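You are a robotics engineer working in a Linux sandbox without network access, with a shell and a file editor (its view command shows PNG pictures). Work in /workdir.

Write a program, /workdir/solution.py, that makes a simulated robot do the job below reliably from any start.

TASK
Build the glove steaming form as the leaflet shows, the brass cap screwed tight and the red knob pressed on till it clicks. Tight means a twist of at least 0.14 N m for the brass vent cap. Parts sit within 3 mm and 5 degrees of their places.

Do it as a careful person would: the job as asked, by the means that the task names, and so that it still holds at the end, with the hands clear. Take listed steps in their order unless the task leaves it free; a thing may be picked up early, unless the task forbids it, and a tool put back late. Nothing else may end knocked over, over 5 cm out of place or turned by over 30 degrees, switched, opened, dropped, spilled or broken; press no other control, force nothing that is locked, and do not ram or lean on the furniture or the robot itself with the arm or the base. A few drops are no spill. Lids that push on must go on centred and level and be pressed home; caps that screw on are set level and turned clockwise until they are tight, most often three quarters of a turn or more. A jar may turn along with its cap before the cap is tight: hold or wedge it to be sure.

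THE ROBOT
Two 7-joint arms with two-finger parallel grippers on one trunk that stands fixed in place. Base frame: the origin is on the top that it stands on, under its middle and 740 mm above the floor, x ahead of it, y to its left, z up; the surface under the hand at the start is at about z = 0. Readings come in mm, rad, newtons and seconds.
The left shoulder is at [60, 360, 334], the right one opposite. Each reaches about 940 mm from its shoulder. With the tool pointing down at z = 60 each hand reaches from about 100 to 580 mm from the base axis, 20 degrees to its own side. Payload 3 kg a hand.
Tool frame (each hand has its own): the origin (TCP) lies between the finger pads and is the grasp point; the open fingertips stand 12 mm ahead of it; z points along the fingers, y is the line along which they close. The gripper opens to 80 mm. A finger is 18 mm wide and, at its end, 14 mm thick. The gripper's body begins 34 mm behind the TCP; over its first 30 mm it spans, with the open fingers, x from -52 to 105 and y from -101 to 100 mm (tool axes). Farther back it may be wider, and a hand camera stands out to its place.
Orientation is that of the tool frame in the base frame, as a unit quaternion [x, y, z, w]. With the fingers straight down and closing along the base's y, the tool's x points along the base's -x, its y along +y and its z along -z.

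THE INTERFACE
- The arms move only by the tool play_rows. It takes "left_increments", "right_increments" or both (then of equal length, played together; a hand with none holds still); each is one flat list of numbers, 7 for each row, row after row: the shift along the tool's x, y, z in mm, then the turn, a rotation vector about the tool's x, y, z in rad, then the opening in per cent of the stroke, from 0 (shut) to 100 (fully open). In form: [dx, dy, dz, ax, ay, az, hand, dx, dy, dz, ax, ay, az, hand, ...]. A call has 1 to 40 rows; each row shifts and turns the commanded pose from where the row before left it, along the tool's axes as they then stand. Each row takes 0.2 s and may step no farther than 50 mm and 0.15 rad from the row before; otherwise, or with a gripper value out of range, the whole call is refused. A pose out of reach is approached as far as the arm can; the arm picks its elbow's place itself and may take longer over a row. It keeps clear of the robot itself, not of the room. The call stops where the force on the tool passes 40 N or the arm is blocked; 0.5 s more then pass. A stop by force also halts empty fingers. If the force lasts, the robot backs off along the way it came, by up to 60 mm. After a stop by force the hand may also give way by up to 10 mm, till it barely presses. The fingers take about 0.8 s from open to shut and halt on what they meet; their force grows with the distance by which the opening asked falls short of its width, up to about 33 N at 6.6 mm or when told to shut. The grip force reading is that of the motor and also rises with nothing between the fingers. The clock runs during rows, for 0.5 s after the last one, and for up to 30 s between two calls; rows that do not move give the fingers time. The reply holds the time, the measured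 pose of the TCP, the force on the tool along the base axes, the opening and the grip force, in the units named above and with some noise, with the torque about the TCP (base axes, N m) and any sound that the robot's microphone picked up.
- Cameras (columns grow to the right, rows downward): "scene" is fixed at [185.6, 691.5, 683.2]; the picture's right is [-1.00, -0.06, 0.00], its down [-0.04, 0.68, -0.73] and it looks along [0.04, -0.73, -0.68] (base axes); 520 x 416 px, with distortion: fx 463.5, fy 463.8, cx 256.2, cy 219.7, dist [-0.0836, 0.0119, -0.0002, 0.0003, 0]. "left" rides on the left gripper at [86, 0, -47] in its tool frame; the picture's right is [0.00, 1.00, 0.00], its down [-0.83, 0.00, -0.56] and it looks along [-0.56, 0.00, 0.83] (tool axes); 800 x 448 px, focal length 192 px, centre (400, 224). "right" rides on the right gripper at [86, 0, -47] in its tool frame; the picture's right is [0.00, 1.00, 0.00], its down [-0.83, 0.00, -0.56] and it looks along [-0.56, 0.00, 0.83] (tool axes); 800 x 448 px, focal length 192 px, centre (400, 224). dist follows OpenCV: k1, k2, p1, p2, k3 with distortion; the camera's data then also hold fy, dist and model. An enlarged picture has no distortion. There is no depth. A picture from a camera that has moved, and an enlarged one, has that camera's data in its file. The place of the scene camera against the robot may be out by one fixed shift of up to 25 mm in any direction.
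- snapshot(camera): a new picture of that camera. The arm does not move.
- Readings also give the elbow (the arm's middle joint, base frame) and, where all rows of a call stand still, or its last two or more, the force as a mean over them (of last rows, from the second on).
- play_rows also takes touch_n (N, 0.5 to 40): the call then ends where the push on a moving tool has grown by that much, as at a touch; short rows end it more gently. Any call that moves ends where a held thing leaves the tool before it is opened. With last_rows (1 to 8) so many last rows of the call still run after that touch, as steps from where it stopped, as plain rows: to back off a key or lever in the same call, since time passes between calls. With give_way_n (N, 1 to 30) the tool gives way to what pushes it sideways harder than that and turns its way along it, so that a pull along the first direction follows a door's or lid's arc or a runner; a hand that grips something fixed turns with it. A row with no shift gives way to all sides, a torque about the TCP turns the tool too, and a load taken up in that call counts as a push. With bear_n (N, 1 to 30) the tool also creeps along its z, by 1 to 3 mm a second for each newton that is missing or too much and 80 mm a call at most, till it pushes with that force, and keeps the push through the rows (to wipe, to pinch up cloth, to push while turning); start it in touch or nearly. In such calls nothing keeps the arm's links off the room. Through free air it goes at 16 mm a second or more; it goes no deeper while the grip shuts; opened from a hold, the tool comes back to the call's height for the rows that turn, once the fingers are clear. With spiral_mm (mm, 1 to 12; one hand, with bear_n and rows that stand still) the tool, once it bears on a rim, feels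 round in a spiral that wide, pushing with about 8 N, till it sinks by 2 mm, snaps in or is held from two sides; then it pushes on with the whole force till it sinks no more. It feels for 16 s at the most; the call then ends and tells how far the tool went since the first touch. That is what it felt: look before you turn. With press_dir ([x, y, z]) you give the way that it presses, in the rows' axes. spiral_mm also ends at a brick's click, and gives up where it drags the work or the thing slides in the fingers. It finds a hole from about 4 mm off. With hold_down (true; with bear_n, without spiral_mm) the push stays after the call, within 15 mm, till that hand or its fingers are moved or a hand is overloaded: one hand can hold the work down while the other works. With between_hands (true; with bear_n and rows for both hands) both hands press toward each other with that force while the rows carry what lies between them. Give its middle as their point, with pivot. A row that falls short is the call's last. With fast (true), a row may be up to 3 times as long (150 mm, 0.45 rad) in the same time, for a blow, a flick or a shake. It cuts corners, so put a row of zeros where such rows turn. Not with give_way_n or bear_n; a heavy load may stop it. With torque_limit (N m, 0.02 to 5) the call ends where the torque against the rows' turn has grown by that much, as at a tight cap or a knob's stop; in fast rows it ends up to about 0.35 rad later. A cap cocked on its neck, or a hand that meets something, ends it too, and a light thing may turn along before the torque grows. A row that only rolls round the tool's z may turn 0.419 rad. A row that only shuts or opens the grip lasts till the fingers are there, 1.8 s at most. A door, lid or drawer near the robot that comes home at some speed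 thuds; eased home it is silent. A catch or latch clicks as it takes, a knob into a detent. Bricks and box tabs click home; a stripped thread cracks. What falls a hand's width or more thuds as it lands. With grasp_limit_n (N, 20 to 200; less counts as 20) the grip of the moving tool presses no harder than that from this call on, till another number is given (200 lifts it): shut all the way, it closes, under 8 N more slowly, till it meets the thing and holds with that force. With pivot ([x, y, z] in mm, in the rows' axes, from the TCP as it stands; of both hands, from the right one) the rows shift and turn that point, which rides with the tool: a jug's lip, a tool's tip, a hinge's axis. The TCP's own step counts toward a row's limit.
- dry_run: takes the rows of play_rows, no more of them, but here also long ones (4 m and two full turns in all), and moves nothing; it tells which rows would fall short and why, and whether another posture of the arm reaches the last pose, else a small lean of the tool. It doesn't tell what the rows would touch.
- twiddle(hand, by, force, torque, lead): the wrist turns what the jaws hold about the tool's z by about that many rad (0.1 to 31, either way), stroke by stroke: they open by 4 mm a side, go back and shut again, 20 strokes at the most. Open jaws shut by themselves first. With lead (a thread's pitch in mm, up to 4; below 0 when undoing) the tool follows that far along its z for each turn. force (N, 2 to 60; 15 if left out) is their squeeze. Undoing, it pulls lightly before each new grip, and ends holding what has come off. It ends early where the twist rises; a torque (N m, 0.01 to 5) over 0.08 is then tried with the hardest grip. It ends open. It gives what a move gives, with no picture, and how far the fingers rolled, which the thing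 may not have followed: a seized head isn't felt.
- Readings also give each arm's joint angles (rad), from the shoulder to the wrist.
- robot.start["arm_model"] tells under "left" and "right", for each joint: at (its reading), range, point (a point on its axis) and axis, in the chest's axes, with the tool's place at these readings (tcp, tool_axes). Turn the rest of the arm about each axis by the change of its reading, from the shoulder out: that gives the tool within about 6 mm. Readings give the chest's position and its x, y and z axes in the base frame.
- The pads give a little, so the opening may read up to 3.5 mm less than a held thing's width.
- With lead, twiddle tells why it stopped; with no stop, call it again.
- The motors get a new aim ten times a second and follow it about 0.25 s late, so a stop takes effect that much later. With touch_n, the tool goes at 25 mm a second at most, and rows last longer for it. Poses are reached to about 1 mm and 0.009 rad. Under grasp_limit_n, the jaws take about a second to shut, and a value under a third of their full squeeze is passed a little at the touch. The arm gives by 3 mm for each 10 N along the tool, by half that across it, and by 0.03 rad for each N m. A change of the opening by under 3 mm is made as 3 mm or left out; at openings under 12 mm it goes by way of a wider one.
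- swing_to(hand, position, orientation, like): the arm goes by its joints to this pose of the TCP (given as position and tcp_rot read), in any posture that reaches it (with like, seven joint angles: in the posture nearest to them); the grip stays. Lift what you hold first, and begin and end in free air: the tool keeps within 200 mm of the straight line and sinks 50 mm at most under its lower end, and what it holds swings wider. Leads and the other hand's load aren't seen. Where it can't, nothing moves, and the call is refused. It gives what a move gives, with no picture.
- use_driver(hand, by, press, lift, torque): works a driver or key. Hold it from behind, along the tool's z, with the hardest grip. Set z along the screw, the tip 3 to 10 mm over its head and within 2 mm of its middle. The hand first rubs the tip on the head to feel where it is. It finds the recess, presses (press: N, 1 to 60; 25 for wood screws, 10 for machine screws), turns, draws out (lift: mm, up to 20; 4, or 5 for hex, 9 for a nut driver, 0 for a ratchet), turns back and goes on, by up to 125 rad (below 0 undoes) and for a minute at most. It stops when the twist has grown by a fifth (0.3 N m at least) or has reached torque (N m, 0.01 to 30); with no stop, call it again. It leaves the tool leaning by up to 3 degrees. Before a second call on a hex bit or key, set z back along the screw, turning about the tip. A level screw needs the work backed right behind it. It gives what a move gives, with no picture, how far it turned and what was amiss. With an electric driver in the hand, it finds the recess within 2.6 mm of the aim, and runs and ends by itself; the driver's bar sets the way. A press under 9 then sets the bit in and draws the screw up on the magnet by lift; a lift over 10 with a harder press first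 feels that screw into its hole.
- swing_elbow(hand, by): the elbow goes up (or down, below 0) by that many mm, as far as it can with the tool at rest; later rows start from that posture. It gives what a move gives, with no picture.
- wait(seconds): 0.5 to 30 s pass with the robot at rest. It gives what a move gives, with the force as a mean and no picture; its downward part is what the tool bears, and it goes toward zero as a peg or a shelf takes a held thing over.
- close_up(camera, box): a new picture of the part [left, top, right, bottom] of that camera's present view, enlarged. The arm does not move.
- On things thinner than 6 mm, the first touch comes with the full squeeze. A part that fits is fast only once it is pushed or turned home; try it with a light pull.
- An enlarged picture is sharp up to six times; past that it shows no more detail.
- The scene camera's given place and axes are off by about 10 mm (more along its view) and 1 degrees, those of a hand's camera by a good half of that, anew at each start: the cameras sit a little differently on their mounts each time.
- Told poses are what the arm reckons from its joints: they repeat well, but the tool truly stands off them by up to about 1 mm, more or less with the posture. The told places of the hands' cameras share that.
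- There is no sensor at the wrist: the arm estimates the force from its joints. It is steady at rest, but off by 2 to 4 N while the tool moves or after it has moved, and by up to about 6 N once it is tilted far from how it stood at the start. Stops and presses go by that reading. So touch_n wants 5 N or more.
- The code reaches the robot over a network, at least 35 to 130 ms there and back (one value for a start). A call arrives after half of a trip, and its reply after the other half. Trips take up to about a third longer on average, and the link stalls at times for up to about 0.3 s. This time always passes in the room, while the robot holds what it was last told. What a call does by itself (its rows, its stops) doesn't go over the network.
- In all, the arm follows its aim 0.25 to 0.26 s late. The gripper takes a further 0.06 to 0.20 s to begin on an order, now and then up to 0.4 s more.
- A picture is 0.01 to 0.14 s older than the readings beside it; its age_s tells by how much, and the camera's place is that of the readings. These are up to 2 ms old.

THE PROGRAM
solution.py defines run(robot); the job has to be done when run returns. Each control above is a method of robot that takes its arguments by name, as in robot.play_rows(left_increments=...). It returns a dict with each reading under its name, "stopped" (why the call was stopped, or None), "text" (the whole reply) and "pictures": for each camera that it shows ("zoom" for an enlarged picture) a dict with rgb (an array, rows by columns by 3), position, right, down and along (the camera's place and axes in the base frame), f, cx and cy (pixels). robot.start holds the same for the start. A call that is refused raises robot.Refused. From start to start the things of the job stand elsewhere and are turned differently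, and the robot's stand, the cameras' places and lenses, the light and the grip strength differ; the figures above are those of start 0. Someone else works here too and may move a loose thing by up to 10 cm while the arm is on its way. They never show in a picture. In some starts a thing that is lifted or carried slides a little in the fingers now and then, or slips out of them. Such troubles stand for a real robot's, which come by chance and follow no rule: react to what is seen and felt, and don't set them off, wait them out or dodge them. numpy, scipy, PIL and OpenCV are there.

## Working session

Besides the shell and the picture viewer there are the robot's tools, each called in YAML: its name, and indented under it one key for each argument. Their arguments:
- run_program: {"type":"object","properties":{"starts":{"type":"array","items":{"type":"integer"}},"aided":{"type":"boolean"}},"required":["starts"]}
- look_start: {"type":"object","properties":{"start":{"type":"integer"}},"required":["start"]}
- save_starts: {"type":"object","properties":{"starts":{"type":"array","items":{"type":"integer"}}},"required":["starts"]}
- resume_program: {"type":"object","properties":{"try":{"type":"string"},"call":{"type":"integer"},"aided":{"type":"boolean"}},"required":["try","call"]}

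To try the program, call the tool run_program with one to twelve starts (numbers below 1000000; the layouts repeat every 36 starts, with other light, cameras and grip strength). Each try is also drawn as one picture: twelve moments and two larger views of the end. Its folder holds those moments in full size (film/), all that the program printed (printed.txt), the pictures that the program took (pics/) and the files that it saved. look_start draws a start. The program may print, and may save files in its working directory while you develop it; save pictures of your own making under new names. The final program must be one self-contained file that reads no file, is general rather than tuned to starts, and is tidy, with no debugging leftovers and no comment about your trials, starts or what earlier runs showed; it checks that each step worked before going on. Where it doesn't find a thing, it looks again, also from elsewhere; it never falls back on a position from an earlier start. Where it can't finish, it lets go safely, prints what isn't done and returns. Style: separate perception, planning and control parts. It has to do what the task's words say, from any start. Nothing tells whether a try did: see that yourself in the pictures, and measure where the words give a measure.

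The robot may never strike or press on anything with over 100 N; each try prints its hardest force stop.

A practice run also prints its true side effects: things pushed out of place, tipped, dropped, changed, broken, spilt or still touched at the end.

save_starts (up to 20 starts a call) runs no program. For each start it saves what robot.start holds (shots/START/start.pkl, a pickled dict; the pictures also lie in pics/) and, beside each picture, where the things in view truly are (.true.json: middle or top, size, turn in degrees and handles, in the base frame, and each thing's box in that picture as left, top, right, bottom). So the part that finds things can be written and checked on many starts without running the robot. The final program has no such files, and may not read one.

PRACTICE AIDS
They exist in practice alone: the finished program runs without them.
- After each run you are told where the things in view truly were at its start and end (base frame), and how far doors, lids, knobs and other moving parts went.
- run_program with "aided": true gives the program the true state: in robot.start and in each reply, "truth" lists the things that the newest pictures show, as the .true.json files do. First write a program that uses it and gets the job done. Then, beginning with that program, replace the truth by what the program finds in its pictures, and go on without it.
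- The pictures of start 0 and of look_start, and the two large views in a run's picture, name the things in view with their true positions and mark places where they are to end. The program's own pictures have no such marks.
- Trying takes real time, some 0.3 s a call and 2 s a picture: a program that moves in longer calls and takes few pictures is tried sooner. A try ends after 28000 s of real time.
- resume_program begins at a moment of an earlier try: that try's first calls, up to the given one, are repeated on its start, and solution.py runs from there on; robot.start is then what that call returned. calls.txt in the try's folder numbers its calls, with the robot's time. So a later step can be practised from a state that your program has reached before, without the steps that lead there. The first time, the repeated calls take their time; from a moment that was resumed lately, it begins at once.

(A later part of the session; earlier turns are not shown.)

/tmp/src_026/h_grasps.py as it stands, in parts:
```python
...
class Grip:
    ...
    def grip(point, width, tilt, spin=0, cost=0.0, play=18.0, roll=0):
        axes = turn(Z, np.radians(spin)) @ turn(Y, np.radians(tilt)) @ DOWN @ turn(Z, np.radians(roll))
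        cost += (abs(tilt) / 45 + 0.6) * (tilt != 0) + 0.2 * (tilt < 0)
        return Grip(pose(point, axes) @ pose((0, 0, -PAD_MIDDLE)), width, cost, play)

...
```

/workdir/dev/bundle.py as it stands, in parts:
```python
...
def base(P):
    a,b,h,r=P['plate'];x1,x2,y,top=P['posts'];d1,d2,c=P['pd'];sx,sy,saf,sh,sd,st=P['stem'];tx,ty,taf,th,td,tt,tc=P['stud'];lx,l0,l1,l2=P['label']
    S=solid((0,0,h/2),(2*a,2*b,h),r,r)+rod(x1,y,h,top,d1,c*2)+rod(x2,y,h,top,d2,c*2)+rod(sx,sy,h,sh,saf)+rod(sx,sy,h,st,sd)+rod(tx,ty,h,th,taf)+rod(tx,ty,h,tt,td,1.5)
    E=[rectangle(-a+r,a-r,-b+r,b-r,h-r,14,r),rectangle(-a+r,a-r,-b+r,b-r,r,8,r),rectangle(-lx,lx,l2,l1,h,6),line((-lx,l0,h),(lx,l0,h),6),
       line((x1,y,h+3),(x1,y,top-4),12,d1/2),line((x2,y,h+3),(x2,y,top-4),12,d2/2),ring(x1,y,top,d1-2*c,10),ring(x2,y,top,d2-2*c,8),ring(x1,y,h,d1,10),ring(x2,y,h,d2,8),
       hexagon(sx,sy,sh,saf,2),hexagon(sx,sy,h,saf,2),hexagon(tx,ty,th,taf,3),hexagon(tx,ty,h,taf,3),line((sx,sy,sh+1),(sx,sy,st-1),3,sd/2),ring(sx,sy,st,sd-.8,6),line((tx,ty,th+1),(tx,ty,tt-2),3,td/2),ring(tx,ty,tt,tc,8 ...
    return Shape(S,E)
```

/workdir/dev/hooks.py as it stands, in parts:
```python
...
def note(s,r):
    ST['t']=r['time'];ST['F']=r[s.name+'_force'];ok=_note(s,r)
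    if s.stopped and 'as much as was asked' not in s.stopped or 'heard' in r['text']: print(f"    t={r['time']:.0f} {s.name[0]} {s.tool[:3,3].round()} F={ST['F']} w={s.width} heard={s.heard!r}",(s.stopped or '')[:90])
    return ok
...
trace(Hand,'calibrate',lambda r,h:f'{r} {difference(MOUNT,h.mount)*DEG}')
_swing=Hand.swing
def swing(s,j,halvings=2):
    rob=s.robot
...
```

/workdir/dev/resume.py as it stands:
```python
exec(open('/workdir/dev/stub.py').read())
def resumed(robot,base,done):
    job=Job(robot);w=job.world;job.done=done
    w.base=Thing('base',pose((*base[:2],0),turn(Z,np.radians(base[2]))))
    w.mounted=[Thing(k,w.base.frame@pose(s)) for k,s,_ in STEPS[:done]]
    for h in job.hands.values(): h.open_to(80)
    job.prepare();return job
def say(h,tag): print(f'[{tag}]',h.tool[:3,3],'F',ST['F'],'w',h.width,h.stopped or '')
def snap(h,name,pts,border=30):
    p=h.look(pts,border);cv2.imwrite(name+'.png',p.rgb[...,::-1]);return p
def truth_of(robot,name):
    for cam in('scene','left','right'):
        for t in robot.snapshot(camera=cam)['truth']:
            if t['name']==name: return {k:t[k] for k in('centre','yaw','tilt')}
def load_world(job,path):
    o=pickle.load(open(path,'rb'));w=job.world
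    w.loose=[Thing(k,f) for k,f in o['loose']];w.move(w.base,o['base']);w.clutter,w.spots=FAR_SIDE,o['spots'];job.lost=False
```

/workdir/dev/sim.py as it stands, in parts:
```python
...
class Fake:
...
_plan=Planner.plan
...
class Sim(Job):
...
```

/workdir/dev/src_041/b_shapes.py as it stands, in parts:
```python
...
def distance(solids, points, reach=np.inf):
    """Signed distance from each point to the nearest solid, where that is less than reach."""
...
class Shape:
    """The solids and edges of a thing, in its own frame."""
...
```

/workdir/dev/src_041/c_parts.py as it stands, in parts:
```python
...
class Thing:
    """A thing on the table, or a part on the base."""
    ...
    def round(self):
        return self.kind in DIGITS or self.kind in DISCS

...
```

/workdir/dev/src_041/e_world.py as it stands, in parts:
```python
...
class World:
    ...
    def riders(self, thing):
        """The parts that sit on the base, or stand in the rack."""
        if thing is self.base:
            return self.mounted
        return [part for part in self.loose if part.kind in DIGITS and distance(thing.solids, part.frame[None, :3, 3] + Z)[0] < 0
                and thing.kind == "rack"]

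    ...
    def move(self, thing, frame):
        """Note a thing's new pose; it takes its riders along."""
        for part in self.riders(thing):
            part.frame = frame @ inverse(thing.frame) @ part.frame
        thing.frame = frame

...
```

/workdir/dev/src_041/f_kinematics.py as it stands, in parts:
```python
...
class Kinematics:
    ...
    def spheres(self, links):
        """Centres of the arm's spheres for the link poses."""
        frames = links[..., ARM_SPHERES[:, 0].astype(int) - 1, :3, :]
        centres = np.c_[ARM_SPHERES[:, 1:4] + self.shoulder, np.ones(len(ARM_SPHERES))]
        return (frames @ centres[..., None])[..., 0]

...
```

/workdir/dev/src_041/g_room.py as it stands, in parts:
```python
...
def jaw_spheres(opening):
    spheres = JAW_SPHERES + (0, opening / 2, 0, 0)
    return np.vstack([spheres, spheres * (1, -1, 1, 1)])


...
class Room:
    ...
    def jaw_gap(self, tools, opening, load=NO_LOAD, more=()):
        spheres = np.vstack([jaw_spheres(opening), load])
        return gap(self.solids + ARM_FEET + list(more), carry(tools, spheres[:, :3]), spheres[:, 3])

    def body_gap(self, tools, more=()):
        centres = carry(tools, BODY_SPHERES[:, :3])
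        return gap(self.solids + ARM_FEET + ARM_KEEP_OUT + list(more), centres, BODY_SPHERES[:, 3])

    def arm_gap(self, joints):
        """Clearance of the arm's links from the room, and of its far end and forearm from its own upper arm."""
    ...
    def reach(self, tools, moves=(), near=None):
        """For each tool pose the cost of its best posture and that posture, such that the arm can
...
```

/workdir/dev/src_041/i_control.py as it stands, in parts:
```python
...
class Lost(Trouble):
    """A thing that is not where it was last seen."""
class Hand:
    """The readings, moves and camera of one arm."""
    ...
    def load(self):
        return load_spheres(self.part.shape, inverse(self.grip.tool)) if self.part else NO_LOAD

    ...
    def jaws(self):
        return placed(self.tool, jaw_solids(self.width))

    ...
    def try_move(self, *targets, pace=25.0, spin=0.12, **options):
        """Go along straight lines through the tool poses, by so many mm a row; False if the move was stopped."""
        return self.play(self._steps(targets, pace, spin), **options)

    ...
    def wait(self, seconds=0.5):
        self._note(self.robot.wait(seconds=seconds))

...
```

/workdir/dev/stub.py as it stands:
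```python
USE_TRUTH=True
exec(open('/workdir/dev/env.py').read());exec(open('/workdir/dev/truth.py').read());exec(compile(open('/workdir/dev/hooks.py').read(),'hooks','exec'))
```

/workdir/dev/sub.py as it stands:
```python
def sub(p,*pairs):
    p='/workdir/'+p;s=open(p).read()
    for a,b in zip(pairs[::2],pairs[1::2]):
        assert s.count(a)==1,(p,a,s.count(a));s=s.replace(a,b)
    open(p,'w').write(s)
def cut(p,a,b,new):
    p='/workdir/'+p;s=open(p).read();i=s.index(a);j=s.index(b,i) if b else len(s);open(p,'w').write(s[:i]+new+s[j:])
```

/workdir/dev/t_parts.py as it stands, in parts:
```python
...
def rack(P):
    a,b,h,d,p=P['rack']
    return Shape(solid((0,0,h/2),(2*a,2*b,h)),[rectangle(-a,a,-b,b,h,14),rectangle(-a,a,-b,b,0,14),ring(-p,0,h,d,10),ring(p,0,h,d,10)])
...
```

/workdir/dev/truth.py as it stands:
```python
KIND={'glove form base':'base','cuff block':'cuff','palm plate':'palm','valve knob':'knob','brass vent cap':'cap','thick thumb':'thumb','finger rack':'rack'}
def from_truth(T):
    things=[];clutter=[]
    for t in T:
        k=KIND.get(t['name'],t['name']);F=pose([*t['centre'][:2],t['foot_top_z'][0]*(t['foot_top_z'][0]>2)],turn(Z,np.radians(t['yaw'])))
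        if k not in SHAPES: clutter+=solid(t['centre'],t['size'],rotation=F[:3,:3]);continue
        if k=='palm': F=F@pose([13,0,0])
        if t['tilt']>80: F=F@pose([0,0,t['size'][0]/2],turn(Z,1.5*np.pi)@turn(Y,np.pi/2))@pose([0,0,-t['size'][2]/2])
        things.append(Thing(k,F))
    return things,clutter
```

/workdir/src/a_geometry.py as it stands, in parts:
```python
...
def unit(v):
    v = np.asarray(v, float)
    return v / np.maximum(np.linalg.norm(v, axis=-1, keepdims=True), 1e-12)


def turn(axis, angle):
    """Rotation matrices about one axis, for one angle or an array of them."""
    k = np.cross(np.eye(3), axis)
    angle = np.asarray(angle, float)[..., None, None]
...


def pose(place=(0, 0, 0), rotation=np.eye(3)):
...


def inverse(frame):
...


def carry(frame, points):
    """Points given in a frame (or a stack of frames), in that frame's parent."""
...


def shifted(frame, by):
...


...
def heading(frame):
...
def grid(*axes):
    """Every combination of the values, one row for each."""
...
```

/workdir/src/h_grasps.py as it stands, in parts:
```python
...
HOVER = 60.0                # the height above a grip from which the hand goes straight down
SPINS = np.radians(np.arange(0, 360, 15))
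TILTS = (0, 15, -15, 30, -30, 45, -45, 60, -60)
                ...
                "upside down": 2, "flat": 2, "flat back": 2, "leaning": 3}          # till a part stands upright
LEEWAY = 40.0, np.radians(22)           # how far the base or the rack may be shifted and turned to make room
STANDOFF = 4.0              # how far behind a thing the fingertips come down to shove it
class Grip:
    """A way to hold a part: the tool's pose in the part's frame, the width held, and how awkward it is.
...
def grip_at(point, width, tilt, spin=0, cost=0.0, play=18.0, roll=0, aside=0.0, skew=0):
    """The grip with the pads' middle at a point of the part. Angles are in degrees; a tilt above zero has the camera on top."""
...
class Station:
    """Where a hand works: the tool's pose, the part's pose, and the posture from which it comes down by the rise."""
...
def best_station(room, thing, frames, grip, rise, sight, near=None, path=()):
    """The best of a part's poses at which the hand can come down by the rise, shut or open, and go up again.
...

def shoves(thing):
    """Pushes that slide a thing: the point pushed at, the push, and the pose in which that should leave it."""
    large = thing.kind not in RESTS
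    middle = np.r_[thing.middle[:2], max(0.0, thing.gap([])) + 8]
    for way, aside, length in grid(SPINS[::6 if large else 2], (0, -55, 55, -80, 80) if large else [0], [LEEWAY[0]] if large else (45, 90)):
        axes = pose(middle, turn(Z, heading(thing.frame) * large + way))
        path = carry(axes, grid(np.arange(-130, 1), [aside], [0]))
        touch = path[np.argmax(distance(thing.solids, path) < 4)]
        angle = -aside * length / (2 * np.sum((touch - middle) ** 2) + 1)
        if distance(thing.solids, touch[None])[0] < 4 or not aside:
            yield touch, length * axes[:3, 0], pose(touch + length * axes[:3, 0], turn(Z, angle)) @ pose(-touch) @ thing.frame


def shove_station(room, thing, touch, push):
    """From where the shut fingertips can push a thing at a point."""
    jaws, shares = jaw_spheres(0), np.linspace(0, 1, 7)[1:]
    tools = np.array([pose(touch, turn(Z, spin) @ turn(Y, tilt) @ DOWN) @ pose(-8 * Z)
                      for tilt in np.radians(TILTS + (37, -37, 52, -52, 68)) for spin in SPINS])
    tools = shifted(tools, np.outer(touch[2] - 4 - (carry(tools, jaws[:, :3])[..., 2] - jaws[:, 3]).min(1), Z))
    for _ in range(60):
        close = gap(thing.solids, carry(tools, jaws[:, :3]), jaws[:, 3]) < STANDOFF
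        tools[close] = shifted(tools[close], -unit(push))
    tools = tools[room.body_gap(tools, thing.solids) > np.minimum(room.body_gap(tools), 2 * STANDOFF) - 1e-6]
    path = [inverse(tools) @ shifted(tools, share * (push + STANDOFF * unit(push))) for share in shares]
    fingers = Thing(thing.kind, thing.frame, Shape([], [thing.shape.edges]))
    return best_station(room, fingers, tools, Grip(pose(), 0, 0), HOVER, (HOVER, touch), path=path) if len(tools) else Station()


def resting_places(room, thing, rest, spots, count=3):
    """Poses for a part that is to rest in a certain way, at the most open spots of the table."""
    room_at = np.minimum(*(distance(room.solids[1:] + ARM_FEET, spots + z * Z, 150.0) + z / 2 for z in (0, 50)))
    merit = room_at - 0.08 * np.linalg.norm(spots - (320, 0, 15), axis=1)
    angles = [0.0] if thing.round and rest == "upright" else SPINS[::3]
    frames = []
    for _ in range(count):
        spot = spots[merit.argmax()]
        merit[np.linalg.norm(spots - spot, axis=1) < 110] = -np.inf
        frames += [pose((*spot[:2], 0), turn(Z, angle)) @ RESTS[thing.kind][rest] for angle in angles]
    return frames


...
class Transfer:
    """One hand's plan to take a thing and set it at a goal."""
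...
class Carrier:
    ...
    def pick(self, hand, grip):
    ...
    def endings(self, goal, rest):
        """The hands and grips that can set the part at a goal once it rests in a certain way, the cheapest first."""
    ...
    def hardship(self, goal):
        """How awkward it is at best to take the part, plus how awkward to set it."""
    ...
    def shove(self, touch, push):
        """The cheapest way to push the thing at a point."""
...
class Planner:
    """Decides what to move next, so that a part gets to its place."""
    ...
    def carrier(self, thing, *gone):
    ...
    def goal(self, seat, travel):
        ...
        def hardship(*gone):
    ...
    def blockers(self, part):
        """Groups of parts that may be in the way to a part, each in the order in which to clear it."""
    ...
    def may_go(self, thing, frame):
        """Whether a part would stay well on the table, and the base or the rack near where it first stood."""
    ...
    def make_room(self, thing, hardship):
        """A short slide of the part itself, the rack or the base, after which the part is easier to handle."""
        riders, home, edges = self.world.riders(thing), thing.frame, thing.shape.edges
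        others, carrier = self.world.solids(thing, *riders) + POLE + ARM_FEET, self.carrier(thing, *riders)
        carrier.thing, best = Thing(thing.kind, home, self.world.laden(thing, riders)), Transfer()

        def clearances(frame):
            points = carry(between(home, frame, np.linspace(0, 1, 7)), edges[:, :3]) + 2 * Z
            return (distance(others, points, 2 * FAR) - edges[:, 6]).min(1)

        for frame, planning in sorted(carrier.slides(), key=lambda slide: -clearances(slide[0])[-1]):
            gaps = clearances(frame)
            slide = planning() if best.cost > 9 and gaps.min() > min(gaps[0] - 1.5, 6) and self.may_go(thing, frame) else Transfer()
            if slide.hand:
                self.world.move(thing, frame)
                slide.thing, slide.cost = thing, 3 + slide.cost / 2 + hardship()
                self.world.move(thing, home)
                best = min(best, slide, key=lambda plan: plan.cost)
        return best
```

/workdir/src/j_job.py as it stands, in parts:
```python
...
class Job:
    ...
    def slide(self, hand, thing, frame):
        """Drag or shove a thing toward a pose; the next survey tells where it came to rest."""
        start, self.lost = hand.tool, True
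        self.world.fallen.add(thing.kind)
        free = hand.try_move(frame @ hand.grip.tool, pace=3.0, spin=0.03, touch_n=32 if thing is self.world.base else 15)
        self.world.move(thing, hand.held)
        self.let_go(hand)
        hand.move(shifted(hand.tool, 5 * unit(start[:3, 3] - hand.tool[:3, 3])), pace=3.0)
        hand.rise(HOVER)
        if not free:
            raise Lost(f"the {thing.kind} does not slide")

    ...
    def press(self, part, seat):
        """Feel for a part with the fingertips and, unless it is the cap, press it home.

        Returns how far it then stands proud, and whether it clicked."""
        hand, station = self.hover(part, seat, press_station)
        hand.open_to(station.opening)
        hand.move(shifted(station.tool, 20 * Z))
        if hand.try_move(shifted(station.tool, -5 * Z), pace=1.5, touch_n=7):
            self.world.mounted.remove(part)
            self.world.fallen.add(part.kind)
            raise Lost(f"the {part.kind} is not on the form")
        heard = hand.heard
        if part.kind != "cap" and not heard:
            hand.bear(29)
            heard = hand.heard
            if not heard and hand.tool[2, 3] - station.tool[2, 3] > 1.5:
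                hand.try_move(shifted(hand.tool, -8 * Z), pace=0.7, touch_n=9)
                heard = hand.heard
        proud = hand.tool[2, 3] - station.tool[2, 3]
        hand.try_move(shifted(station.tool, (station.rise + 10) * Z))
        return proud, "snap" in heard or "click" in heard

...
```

```bash
cd /workdir; export OMP_NUM_THREADS=1; cat > dev/whyreal.py <<'E'
# planner on a detected world: python dev/whyreal.py RUN SURVEY STEP
import sys;ARG=sys.argv[1:];__name__='x';sys.argv=['x']
exec(open('/workdir/dev/sim.py').read())
def real(run,n,step):
    o=pickle.load(open(f'/workdir/runs/{run}/world{n}.pkl','rb'));job=Sim(Fake(int(run.split('start')[1])%36));w=job.world
    w.loose=[Thing(*t) for t in o['loose']];w.base=Thing('base',o['base']);w.clutter=o['clutter'];w.spots=o['spots']
    for i,(k,seat,_) in enumerate(STEPS[:step]):
        if i>=o['mounted']: w.loose.remove([t for t in w.loose if t.kind==k][0])
        w.mounted.append(Thing(k,w.base.frame@pose(seat)))
    job.done=step;job.lost=False;job.surveys=1;return job,[t for t in w.loose if t.kind==STEPS[step][0]][0]
if ARG:
    job,part=real(ARG[0],int(ARG[1]),int(ARG[2]));P=job.planner;w=job.world
    _mr=Planner.make_room
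    def mr(s,thing,hardship):
        def h(*a): r=hardship(*a);print('    ',thing.kind,thing.frame[:2,3].round(),round(float(np.degrees(heading(thing.frame)))),'hard',round(r,1));return r
        r=_mr(s,thing,h);print('make_room',thing.kind,r.cost);return r
    Planner.make_room=mr;r=_plan(P,part,*STEPS[job.done][1:]);print(r.cost,r.thing and r.thing.kind,r.hand)
E
python dev/whyreal.py 042_start51 1 0; grep -n "15" /workdir/runs/027_start15/log.txt | grep plan | head -3; grep plan runs/027_start15/log.txt | head -4
```

```text
make_room cap inf
     rack [ 323. -425.] 96 hard inf
     rack [ 323. -425.] 118 hard inf
     rack [ 295. -437.] 96 hard inf
     rack [ 335. -397.] 96 hard inf
     rack [ 335. -397.] 118 hard inf
     rack [ 335. -397.] 140 hard inf
     rack [ 267. -425.] 96 hard inf
     rack [ 323. -369.] 140 hard inf
     rack [ 255. -397.] 96 hard inf
     rack [ 295. -437.] 118 hard inf
     rack [ 323. -425.] 140 hard inf
     rack [ 323. -369.] 96 hard inf
     rack [ 323. -369.] 118 hard inf
     rack [ 295. -357.] 140 hard inf
     rack [ 255. -397.] 118 hard inf
     rack [ 267. -369.] 140 hard inf
     rack [ 267. -425.] 118 hard inf
     rack [ 267. -369.] 96 hard inf
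     rack [ 267. -369.] 118 hard inf
     rack [ 295. -357.] 96 hard inf
     rack [ 295. -357.] 118 hard inf
     rack [ 295. -437.] 140 hard inf
make_room rack inf
     base [ 243. -132.] 23 hard inf
     base [ 225. -159.] 11 hard inf
     base [ 243. -128.] 23 hard inf
     base [ 292. -140.] 21 hard inf
     base [ 222. -168.] 16 hard inf
     base [ 299. -147.] 16 hard inf
     base [ 296. -156.] 11 hard inf
     base [ 261. -127.] 9 hard inf
     base [ 249. -119.] 16 hard inf
     base [ 260. -123.] 9 hard inf
     base [ 229. -175.] 21 hard inf
     base [ 259. -188.] 8 hard inf
     base [ 261. -191.] 9 hard inf
     base [ 277. -183.] 23 hard inf
     base [ 278. -187.] 23 hard inf
     base [ 271. -196.] 16 hard inf
make_room base inf
inf None None
t=24..24 cpu 39.6 plan == rack  right tilt 45 cost 14.3 final False
t=87..87 cpu 28.6 plan == cap  right tilt 50* cost 11.8 final False
t=132..132 cpu 28.5 plan == cap  right tilt 50* cost 12.5 final False
t=168..168 cpu 22.2 plan == medium finger  right tilt -52 cost 6.5 final False
```

```bash
cd /workdir; export OMP_NUM_THREADS=1; cat > /tmp/w.py <<'E'
import sys;sys.argv=['x']
exec(open('/workdir/dev/whyreal.py').read())
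job,part=real('042_start51',1,0);P=job.planner;w=job.world;rack=[t for t in w.loose if t.kind=='rack'][0];F=w.riders(rack);print(part.frame[:3,3],len(F),P.blockers(part)[5][0].kind,[t.kind for t in P.blockers(part)[5]])
for name,gone in(('fingers',F),('rack',F+[rack])):
    c=P.carrier(part,*gone);pk=sorted([(g.cost+c.pick(h,g).cost,h,tl(g),g.tool[2,3].round(1)) for _,h,g in c.choices]);print(name,[(round(float(a),1),b,c_,float(d)) for a,b,c_,d in pk[:6]])
room=P.room('right',part,*F);out=[]
for tilt in range(36,66,3):
  for rise in (0,2.5,4,5,6,7,8):
    g=grip_at((0,0,11.5+rise),28,tilt);T=part.frame@pose(rotation=turn(Z,np.radians(np.arange(0,360,3))))@g.tool
    b=room.body_gap(T);j=room.jaw_gap(T,46);k=np.argmax(np.minimum(b,j));ok=(b>1.5)&(j>.7)
    r=room.reach(shifted(T[ok],60*Z),[shifted(T[ok],30*Z),T[ok]])[0] if ok.any() else np.array([np.inf])
    out.append((round(float(min(b[k],j[k])),1),tilt,rise,int(np.degrees(heading(T[k]))),int(ok.sum()),round(float(r.min()),1)))
print(sorted(out)[::-1][:10])
E
python /tmp/w.py
```

```text
[ 175.34 -365.55    0.  ] 3 long finger ['long finger', 'medium finger', 'medium finger']
fingers [(inf, 'left', '-15', 14.4), (inf, 'left', '-15', 16.9), (inf, 'left', '-22*', 18.3), (inf, 'left', '-22*', 18.3), (inf, 'left', '-30', 14.1), (inf, 'left', '-30', 16.6)]
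rack [(8.0, 'left', '55*', 19.7), (8.9, 'left', '50*', 17.4), (9.3, 'left', '55*', 19.7), (9.4, 'left', '50*', 19.9), (9.9, 'right', '55*', 19.7), (9.9, 'right', '55*', 19.7)]
[(2.0, 57, 8, 135, 7, 3.1), (1.3, 57, 7, 153, 0, inf), (0.4, 57, 6, 153, 0, inf), (-0.6, 57, 5, 153, 0, inf), (-0.9, 54, 8, 159, 0, inf), (-1.1, 54, 7, 156, 0, inf), (-1.1, 54, 6, 156, 0, inf), (-1.1, 54, 5, 156, 0, inf), (-1.3, 54, 4, 153, 0, inf), (-1.3, 54, 2.5, 153, 0, inf)]
```

```bash
cd /workdir; export OMP_NUM_THREADS=1; cat > /tmp/w.py <<'E'
import sys;sys.argv=['x']
exec(open('/workdir/dev/whyreal.py').read())
job,part=real('042_start51',1,0);P=job.planner;w=job.world;rack=[t for t in w.loose if t.kind=='rack'][0];F=w.riders(rack);home=rack.frame
def best(*gone):
    c=P.carrier(part,*gone);pk=min([(g.cost+c.pick(h,g).cost,h,tl(g)) for _,h,g in c.choices]);return f'{pk[0]:.1f} {pk[1][0]}{pk[2]}'
def shv(*gone):
    c=P.carrier(part,*gone);return [(tuple(p[:2].round().astype(int).tolist()),round(float(s),1)) for t,p,f in shoves(part) if np.linalg.norm(p)<50 for s in [c.shove(t,p).cost] if s<np.inf]
print('shove, fingers gone',shv(*F),'rack gone',shv(rack,*F))
for way in(-45,0,30,60):
    for spin in(-26,0,26):
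        w.move(rack,shifted(home,45*turn(Z,np.radians(way))@X)@pose(rotation=turn(Z,np.radians(spin))));print(way,spin,best(),'|',best(*F))
E
python /tmp/w.py
```

```text
shove, fingers gone [] rack gone []
-45 -26 inf l-15 | 8.2 l55*
-45 0 inf l-15 | inf l-15
-45 26 inf l-15 | inf l-15
0 -26 inf l-15 | 8.2 l55*
0 0 inf l-15 | 8.2 l55*
0 26 inf l-15 | inf l-15
30 -26 inf l-15 | 8.2 l55*
30 0 inf l-15 | 8.2 l55*
30 26 inf l-15 | 10.3 r55*
60 -26 inf l-15 | 8.2 l55*
60 0 inf l-15 | 8.2 l55*
60 26 inf l-15 | 10.9 r55*
```

```bash
cd /workdir; export OMP_NUM_THREADS=1; python - <<'E'
import sys;sys.path.insert(0,'/workdir/dev')
from sub import *
sub('src/h_grasps.py',
'''for tilt in np.radians(TILTS + (37, -37, 52, -52, 68)) for spin in SPINS])
    tools = shifted(tools, np.outer(touch[2] - 4 - (carry(tools, jaws[:, :3])[..., 2] - jaws[:, 3]).min(1), Z))
''','''for tilt in np.radians((0, 15, -15, 30, -30, 38, -38, 45, -45, 52, -52, 57, -60)) for spin in SPINS])
    tips, body = ((carry(tools, spheres[:, :3])[..., 2] - spheres[:, 3]).min(1) for spheres in (jaws, BODY_SPHERES))
    tools = shifted(tools, np.outer(np.maximum(touch[2] - 4 - tips, 3 - body), Z))
''',
'''LEEWAY = 40.0, np.radians(22)           # how far the base or the rack may be shifted and turned to make room''',
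'''LEEWAY = 42.0, np.radians(24)           # how far the base or the rack may be shifted and turned to make room''',
'''                slide.thing, slide.cost = thing, 3 + slide.cost / 2 + hardship()
''','''                cost = hardship()
                if cost > 12 and thing.kind == "rack":
                    cost = min(cost, hardship(*riders) + 1.5 * len(riders))
                slide.thing, slide.cost = thing, 3 + slide.cost / 2 + cost
''',
'''            slide = planning() if best.cost > 9 and gaps.min() > min(gaps[0] - 1.5, 6) and self.may_go(thing, frame) else Transfer()
''','''            free = gaps.min() > min(gaps[0] - 1.5, 6) and self.may_go(thing, frame)
            slide = planning() if free and best.cost > 9 else Transfer()
''')
E
python /tmp/w.py | head -1; (python dev/simdrop.py -v 29 41 > /tmp/a.txt &) ; time python dev/whyreal.py 042_start51 1 0 | tail -32; cat /tmp/a.txt
```

```text
shove, fingers gone [] rack gone [((45, 0), 3.1), ((39, 22), 3.3), ((23, 39), 3.0), ((0, 45), 2.7), ((-22, 39), 2.4), ((-39, 22), 3.0), ((-39, -23), 3.8), ((-23, -39), 2.8), ((0, -45), 2.6), ((23, -39), 2.9), ((39, -23), 3.1)]
     rack [ 253. -397.] 118 hard inf
     rack [ 253. -397.] 118 hard inf
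     rack [ 265. -367.] 142 hard inf
     rack [ 265. -367.] 142 hard inf
     rack [ 265. -427.] 118 hard inf
     rack [ 265. -427.] 118 hard inf
     rack [ 265. -367.] 118 hard inf
     rack [ 265. -367.] 118 hard inf
     rack [ 265. -367.] 94 hard inf
     rack [ 265. -367.] 94 hard inf
     rack [ 295. -355.] 118 hard inf
     rack [ 295. -355.] 118 hard 10.3
     rack [ 295. -355.] 94 hard inf
     rack [ 295. -355.] 94 hard 9.9
make_room rack 17.49514502884042
     base [ 223. -159.] 11 hard inf
     base [ 243. -131.] 23 hard inf
     base [ 242. -127.] 23 hard inf
     base [ 293. -139.] 21 hard inf
     base [ 220. -169.] 16 hard inf
     base [ 301. -146.] 16 hard inf
     base [ 298. -156.] 11 hard inf
     base [ 261. -125.] 8 hard inf
     base [ 249. -117.] 16 hard inf
     base [ 228. -176.] 21 hard inf
     base [ 260. -122.] 9 hard inf
     base [ 259. -190.] 8 hard inf
     base [ 261. -193.] 9 hard inf
     base [ 278. -184.] 24 hard inf
     base [ 279. -188.] 23 hard inf
make_room base inf
17.49514502884042 rack right
29 L33 cap upside down  [ 135. -263.] ok 18s cap>l128:8 cap>l-127:9 capr-45:6 
41 L23 long f lying  [ 404. -146.] ok 69s bas>l30:15 lon>r75*:11 lonr45:2 
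real	1m30.711s
user	1m29.062s
sys	0m0.990s
```

```bash
cd /workdir; cat > solution.py <<'E'
exec(open('/workdir/dev/resume.py').read())
def run(robot):
    h=Hand(robot,'right');h.order=0;h.wait();say(h,'start');d=unit([38,-14,0]);print(h.tool[:3,:3])
    for k in range(8):
        ok=h.try_move(shifted(h.tool,6*d),pace=1.0);say(h,f'm{k}');h.wait();say(h,'  w')
        if not ok: break
    print(truth_of(robot,'glove form base'))
E
```

```text
(no output)
```

resume_program:
  try: "042_start53"
  call: 265
  aided: true

```text
start 53: the program ran to its end; ended at 572 s after 12 calls; force stops 1, the hardest at 40 N; side effects: gf base is still touched; picture: runs/043_start53/film.png
truly, at the start (base frame, mm): glove form base middle [127.0, -181.0, 49.0], turned 160.0 degrees; cuff block middle [142.0, -13.0, 23.0], turned 98.0 degrees; palm plate middle [317.0, 31.0, 41.0], turned 179.0 degrees; medium finger middle [348.0, -340.0, 46.0], turned -85.0 degrees; long finger middle [331.0, -161.0, 53.0], turned -85.0 degrees; medium finger middle [339.0, -250.0, 46.0], turned -85.0 degrees; short finger middle [339.0, -21.0, 31.0], turned 2.0 degrees; thick thumb middle [339.0, -451.0, 11.0], turned 28.0 degrees; valve knob middle [391.0, -87.0, 9.0], turned -37.0 degrees; brass vent cap middle [444.0, -280.0, 8.0], turned -5.0 degrees; banded glove pair middle [582.0, -485.0, 30.0], turned -91.0 degrees; banded glove pair middle [590.0, -329.0, 30.0], turned -86.0 degrees; banded glove pair middle [577.0, -478.0, 10.0], turned -97.0 degrees; banded glove pair middle [591.0, -330.0, 10.0], turned -84.0 degrees; finger rack middle [339.0, -250.0, 11.0], turned -85.0 degrees; leaflet middle [545.0, 366.0, 133.0], turned -99.0 degrees
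truly, at the end (base frame, mm): glove form base middle [141.0, -182.0, 49.0], turned 163.0 degrees; cuff block middle [126.0, -230.0, 47.0], turned 162.0 degrees; palm plate middle [317.0, 31.0, 41.0], turned 179.0 degrees; medium finger middle [348.0, -340.0, 46.0], turned -85.0 degrees; long finger middle [331.0, -161.0, 53.0], turned -85.0 degrees; medium finger middle [339.0, -250.0, 46.0], turned -85.0 degrees; short finger middle [339.0, -21.0, 31.0], turned 2.0 degrees; thick thumb middle [339.0, -451.0, 11.0], turned 28.0 degrees; valve knob middle [218.0, -165.0, 41.0], turned -54.0 degrees; brass vent cap middle [88.0, -124.0, 38.0], turned -112.0 degrees; finger rack middle [339.0, -250.0, 11.0], turned -85.0 degrees
[start] [   0.7 -190.5   16.8] F [-0.4, -1.4, -0.9] w 0.0 
[[ 0.5  -0.71  0.5 ]
 [-0.5  -0.71 -0.5 ]
 [ 0.71 -0.   -0.7 ]]
[m0] [   1.8 -191.2   17. ] F [-11.0, 2.1, -0.5] w 0.0 
[  w] [   1.8 -191.2   17. ] F [-11.1, 2.1, -0.5] w 0.0 
[m1] [   2.8 -191.6   17.4] F [-22.9, 4.1, 1.0] w 0.0 
[  w] [   2.8 -191.6   17.4] F [-22.7, 4.1, 0.8] w 0.0 
[m2] [   7.1 -192.9   18.5] F [-25.8, 2.0, 3.2] w 0.0 
[  w] [   7.1 -192.9   18.5] F [-25.5, 1.9, 3.0] w 0.0 
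[m3] [  12.6 -195.    19. ] F [-26.7, 3.8, 7.2] w 0.0 
[  w] [  12.6 -195.    19. ] F [-26.5, 3.9, 7.4] w 0.0 
    t=570 r [  15. -197.   20.] F=[-2.1, -1.3, -1.3] w=3.7 heard='' stopped in row 6 (right hand): the force on the tool passed its limit at 40 N (the reading
[m4] [  15.3 -197.1   20.1] F [-2.1, -1.3, -1.3] w 3.7 stopped in row 6 (right hand): the force on the tool passed its limit at 40 N (the readings are from after the stop); the commanded pose is now the measured one
[  w] [  17.  -196.5   20.1] F [-4.3, 0.1, 0.6] w 0.0 
{'centre': [141.0, -182.0, 49.0], 'yaw': 163.0, 'tilt': 0}
```

View /workdir/runs/043_start53/film.png

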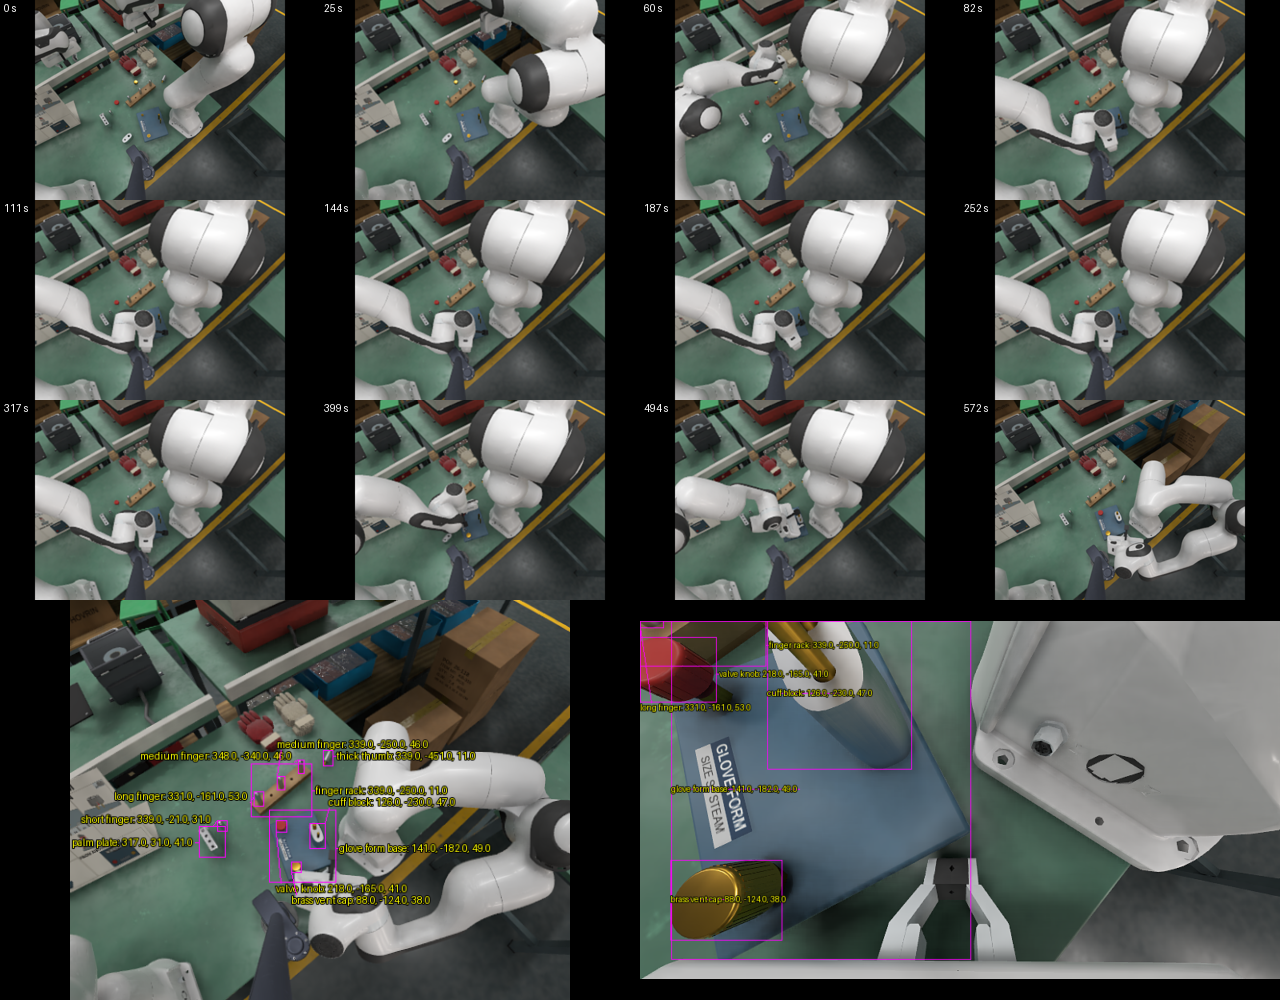

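```bash
cd /workdir; export OMP_NUM_THREADS=1; cat > /tmp/w.py <<'E'
import sys;sys.argv=['x']
exec(open('/workdir/dev/whyreal.py').read())
job,part=real('042_start53',2,3);P=job.planner;w=job.world
R=Rotation.from_matrix([[.5,-.71,.5],[-.5,-.71,-.5],[.71,0,-.7]]).as_matrix()
for p,b in(((.7,-190.5,16.8),(127,-181,160)),((15.3,-197.1,20.1),(141,-182,163))):
    T=pose(p,R);w.move(w.base,pose((*b[:2],0),turn(Z,np.radians(b[2]))))
    C=carry(T,BODY_SPHERES[:,:3]);J=jaw_spheres(0)
    print({t.kind:round(float(gap(t.solids,C,BODY_SPHERES[:,3])),1) for t in w.mounted+[w.base]},{k:round(float(gap(s,C,BODY_SPHERES[:,3])),1) for k,s in dict(pole=POLE,feet=ARM_FEET,keep=ARM_KEEP_OUT,table=FIXTURES[:1]).items()})
    d=distance(w.base.solids,carry(T,J[:,:3]))-J[:,3];print('jaw',d.min().round(1),carry(T,J[:,:3])[d.argmin()],J[d.argmin()])
    room=P.room('right',w.base,*w.mounted);c,q=room.reach(T[None]);print(c,q,room.arm_gap(q))
E
python /tmp/w.py; sed -n '/base  right/,+3p' runs/042_start53/log.txt | head -4; cat runs/031_start17/printed.txt runs/032_start17/printed.txt | cut -c1-150 | head -40
```

```text
{'cap': 8.3, 'knob': 40.0, 'cuff': 40.0, 'base': 14.4} {'pole': 12.5, 'feet': 20.4, 'keep': 40.0, 'table': 14.9}
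jaw 4.1 [  13.68 -189.33   14.57] [  4.3 -10.    7.5   4.5]
[1.63] [[ 0.52 -1.07  2.09  2.75  1.01  1.23 -0.98]] [29.65]
{'cap': 7.7, 'knob': 40.0, 'cuff': 40.0, 'base': 13.5} {'pole': 15.1, 'feet': 13.9, 'keep': 30.5, 'table': 18.2}
jaw 4.2 [  28.28 -195.93   17.87] [  4.3 -10.    7.5   4.5]
[2.37] [[ 0.67 -1.31  2.06  2.77  1.17  1.44 -1.1 ]] [22.92]
t=498..498 cpu 24.0 plan == base  right tilt 45 cost 9.4 final False
    #30 form -0.4 -0.6 -0.2 0.0 0.0 0.1 s0.81 n190
t=498..555 cpu 1.0 grasp True w=0.0
Trying again: the base does not slide.
True
[ 103.2 -246.6   95.3] [ 103.68 -247.07   95.5 ]
[ 103.5 -247.8   89.9] [ 103.68 -247.07   89.5 ]
[105.2, -242.8, 89.3] [-2.6, -19.8, -0.1] None [[127.0, -180.0, 49.0], 160.0, 0]
[106.7, -236.4, 91.7] [0.6, -2.2, 0.7] : the held thing left the tool;  
[110.7, -225.6, 93.3] [-6.6, -23.6, 5.7] None [[132.0, -163.0, 49.0], 160.0, 0]
[115.9, -211.7, 93.0] [-7.9, -29.4, 14.0] None 
[118.0, -201.8, 92.1] [1.2, 0.6, 0.2] : the force on the tool passed i [[139.0, -138.0, 49.0], 161.0, 0]
False [ 0.42  0.68  0.98  2.03 -0.56  0.64 -1.12]
[ 199.4 -264.7   49.2] [ 210.62 -269.96   16.  ]
[-0.4, -0.4, 0.7] None [ 119. -178.] 153.0 
[-0.4, -0.5, 0.6] None [ 111. -173.] 147.0 [[127.0, -180.0, 49.0], 160.0, 0]
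[-0.2, -0.5, 0.7] None [ 104. -168.] 140.0 
[-0.4, -0.5, 0.8] None [  98. -162.] 134.0 [[127.0, -180.0, 49.0], 160.0, 0]
[-0.3, -0.5, 0.7] None [  92. -156.] 127.0 
[-0.3, -0.4, 0.7] None [  87. -149.] 121.0 [[127.0, -180.0, 49.0], 160.0, 0]
Traceback (most recent call last):
  File "solution.py", line 16, in run
    r=robot.play_rows(**h._flat(h._steps(W,3.1)));h._note(r);print(r['left_force'],r['stopped'] and r['stopped'][28:60],B[:2,3].round(),np.degrees(np.
Refused: increments must be a list of 7 to 280 entries
```

```bash
cd /workdir; export OMP_NUM_THREADS=1; cat > /tmp/w.py <<'E'
import sys;sys.argv=['x']
exec(open('/workdir/dev/whyreal.py').read())
job,part=real('042_start53',2,3);P=job.planner;w=job.world;w.move(w.base,pose((127,-181,0),turn(Z,np.radians(160))));home=w.base.frame
def ends(kind,k):
    c=P.carrier(Thing(kind,pose((400,200,0))));e=c.endings(P.goal(*STEPS[k][1:]),'upright');return e[0][0] if e else np.inf
for th in (-24,-12,0,12,24):
    row=[]
    for dx,dy in((0,0),(20,0),(40,0),(-20,0),(-40,0),(-70,0),(0,20),(0,40)):
        w.move(w.base,home@pose((dx,-dy,0),turn(Z,np.radians(th))));row.append(f'{dx},{dy}:{ends("palm",3):.1f}')
    print(th,*row)
E
python /tmp/w.py
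```

```text
-24 0,0:inf 20,0:6.6 40,0:6.5 -20,0:inf -40,0:inf -70,0:inf 0,20:2.8 0,40:1.8
-12 0,0:inf 20,0:9.5 40,0:6.0 -20,0:inf -40,0:inf -70,0:inf 0,20:inf 0,40:inf
0 0,0:inf 20,0:inf 40,0:inf -20,0:inf -40,0:inf -70,0:3.3 0,20:inf 0,40:inf
12 0,0:inf 20,0:inf 40,0:inf -20,0:3.5 -40,0:3.3 -70,0:3.0 0,20:3.4 0,40:3.1
24 0,0:3.3 20,0:3.4 40,0:inf -20,0:3.3 -40,0:3.0 -70,0:2.9 0,20:2.8 0,40:2.6
```

```bash
cd /workdir; export OMP_NUM_THREADS=1; python - <<'E'
import sys;sys.path.insert(0,'/workdir/dev')
from sub import *
cut('src/h_grasps.py','def shoves(thing):','def resting_places(','''def shoves(thing):
    """Pushes that slide a thing: the point pushed at, the push, and the pose in which that should leave it."""
    middle = np.r_[thing.middle[:2], max(0.0, thing.gap([])) + 8]
    ways = grid(SPINS[::2], [0], (45, 90)) if thing.kind in RESTS else grid(heading(thing.frame) + SPINS[::6], (0, -66, 66, -85, 85), (40, 52))
    for way, aside, length in ways:
        axes = pose(middle, turn(Z, way))
        path = carry(axes, grid(np.arange(-130, 1), [aside], [0]))
        gaps = distance(thing.solids, path)
        touch, push = path[np.argmax(gaps < max(gaps.min(), 0) + 1)], length * axes[:3, 0]
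        if gaps.min() < 0 or not aside:
            yield touch, push, pose(touch + push, turn(Z, -aside * length / (aside ** 2 + 110 ** 2))) @ pose(-touch) @ thing.frame


def shove_station(room, thing, touch, push):
    """From where the shut fingertips can push a thing at a point; the more upright the hand, the better."""
    jaws, best, fingers = jaw_spheres(0), Station(), Thing(thing.kind, thing.frame, Shape([], [thing.shape.edges]))
    for tilt in (0, 15, -15, 30, -30, 38, -38, 45, -45, 52, -52, 57):
        tools = pose(touch, turn(Z, SPINS) @ turn(Y, np.radians(tilt)) @ DOWN) @ pose(-8 * Z)
        tips, body = ((carry(tools[0], spheres[:, :3])[:, 2] - spheres[:, 3]).min() for spheres in (jaws, BODY_SPHERES))
        tools = shifted(tools, max(touch[2] - 4 - tips, 3 - body) * Z)
        for _ in range(60):
            close = gap(thing.solids, carry(tools, jaws[:, :3]), jaws[:, 3]) < STANDOFF
            tools[close] = shifted(tools[close], -unit(push))
        tools = tools[gap(thing.solids, carry(tools, BODY_SPHERES[:, :3]), BODY_SPHERES[:, 3]) > (8 if thing.kind in RESTS else 18)]
        if len(tools) and abs(tilt) / 15 < best.cost:
            path = [inverse(tools) @ shifted(tools, share * (push + STANDOFF * unit(push))) for share in np.linspace(0, 1, 7)[1:]]
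            station = best_station(room, fingers, tools, Grip(pose(), 0, 0), HOVER, (HOVER, touch), path=path)
            station.cost += abs(tilt) / 15
            best = min(best, station, key=lambda each: each.cost)
    return best


''')
sub('src/j_job.py','''        free = hand.try_move(frame @ hand.grip.tool, pace=3.0, spin=0.03, touch_n=32 if thing is self.world.base else 15)
''','''        free = hand.try_move(frame @ hand.grip.tool, pace=2.0, spin=0.03, touch_n=38 if thing is self.world.base else 15)
''')
cut('src/j_job.py','''        if hand.try_move(shifted(station.tool, -5 * Z), pace=1.5, touch_n=7):''','''        proud = hand.tool[2, 3] - station''','''        if hand.try_move(shifted(station.tool, -5 * Z), pace=1.5, touch_n=7):
            self.world.mounted.remove(part)
            self.world.fallen.add(part.kind)
            raise Lost(f"the {part.kind} is not on the form")
        heard = hand.heard
        if part.kind != "cap" and not heard:
            hand.rise(2)
            hand.try_move(shifted(station.tool, -14 * Z), pace=0.7, touch_n=31)
            heard = hand.heard
''')
E
python dev/whyreal.py 042_start53 2 3
```

```text
     palm [227.  77.] 179 hard inf
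     palm [382.  77.] 179 hard inf
     palm [215.  32.] 179 hard inf
     palm [343.  54.] 179 hard inf
     palm [266.  54.] 179 hard inf
     palm [227. -13.] 179 hard inf
     palm [395.  32.] 179 hard inf
     palm [260.  32.] 179 hard inf
     palm [350.  32.] 179 hard inf
     palm [343.   9.] 179 hard inf
     palm [266.   9.] 179 hard inf
make_room palm inf
     base [ 126. -155.] 170 hard inf
     base [ 128. -151.] 169 hard inf
     base [ 125. -147.] 173 hard 3.7
     base [ 128. -142.] 172 hard 3.7
     base [ 108. -158.] 151 hard 7.6
     base [ 101. -152.] 148 hard 7.9
     base [ 161. -177.] 169 hard 3.7
     base [ 170. -176.] 172 hard 3.5
     base [  92. -168.] 160 hard inf
make_room base 10.447128962994089
10.447128962994089 base left
```

```bash
cd /workdir; cp dev/stub.py solution.py; python - <<'E'
import sys;sys.path.insert(0,'/workdir/dev')
from sub import *
sub('dev/hooks.py',"    if s.stopped and 'as much as was asked' not in s.stopped or 'heard' in r['text']:","    if s.stopped and ('as much as was asked' not in s.stopped or ST.get('loud')) or 'heard' in r['text']:",
"_swing=Hand.swing\n","""_slide=Job.slide
def slide(j,*a):
    ST['loud']=1
    try: _slide(j,*a)
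    finally: ST['loud']=0
Job.slide=slide
_swing=Hand.swing
""")
E
```

```text
(no output)
```

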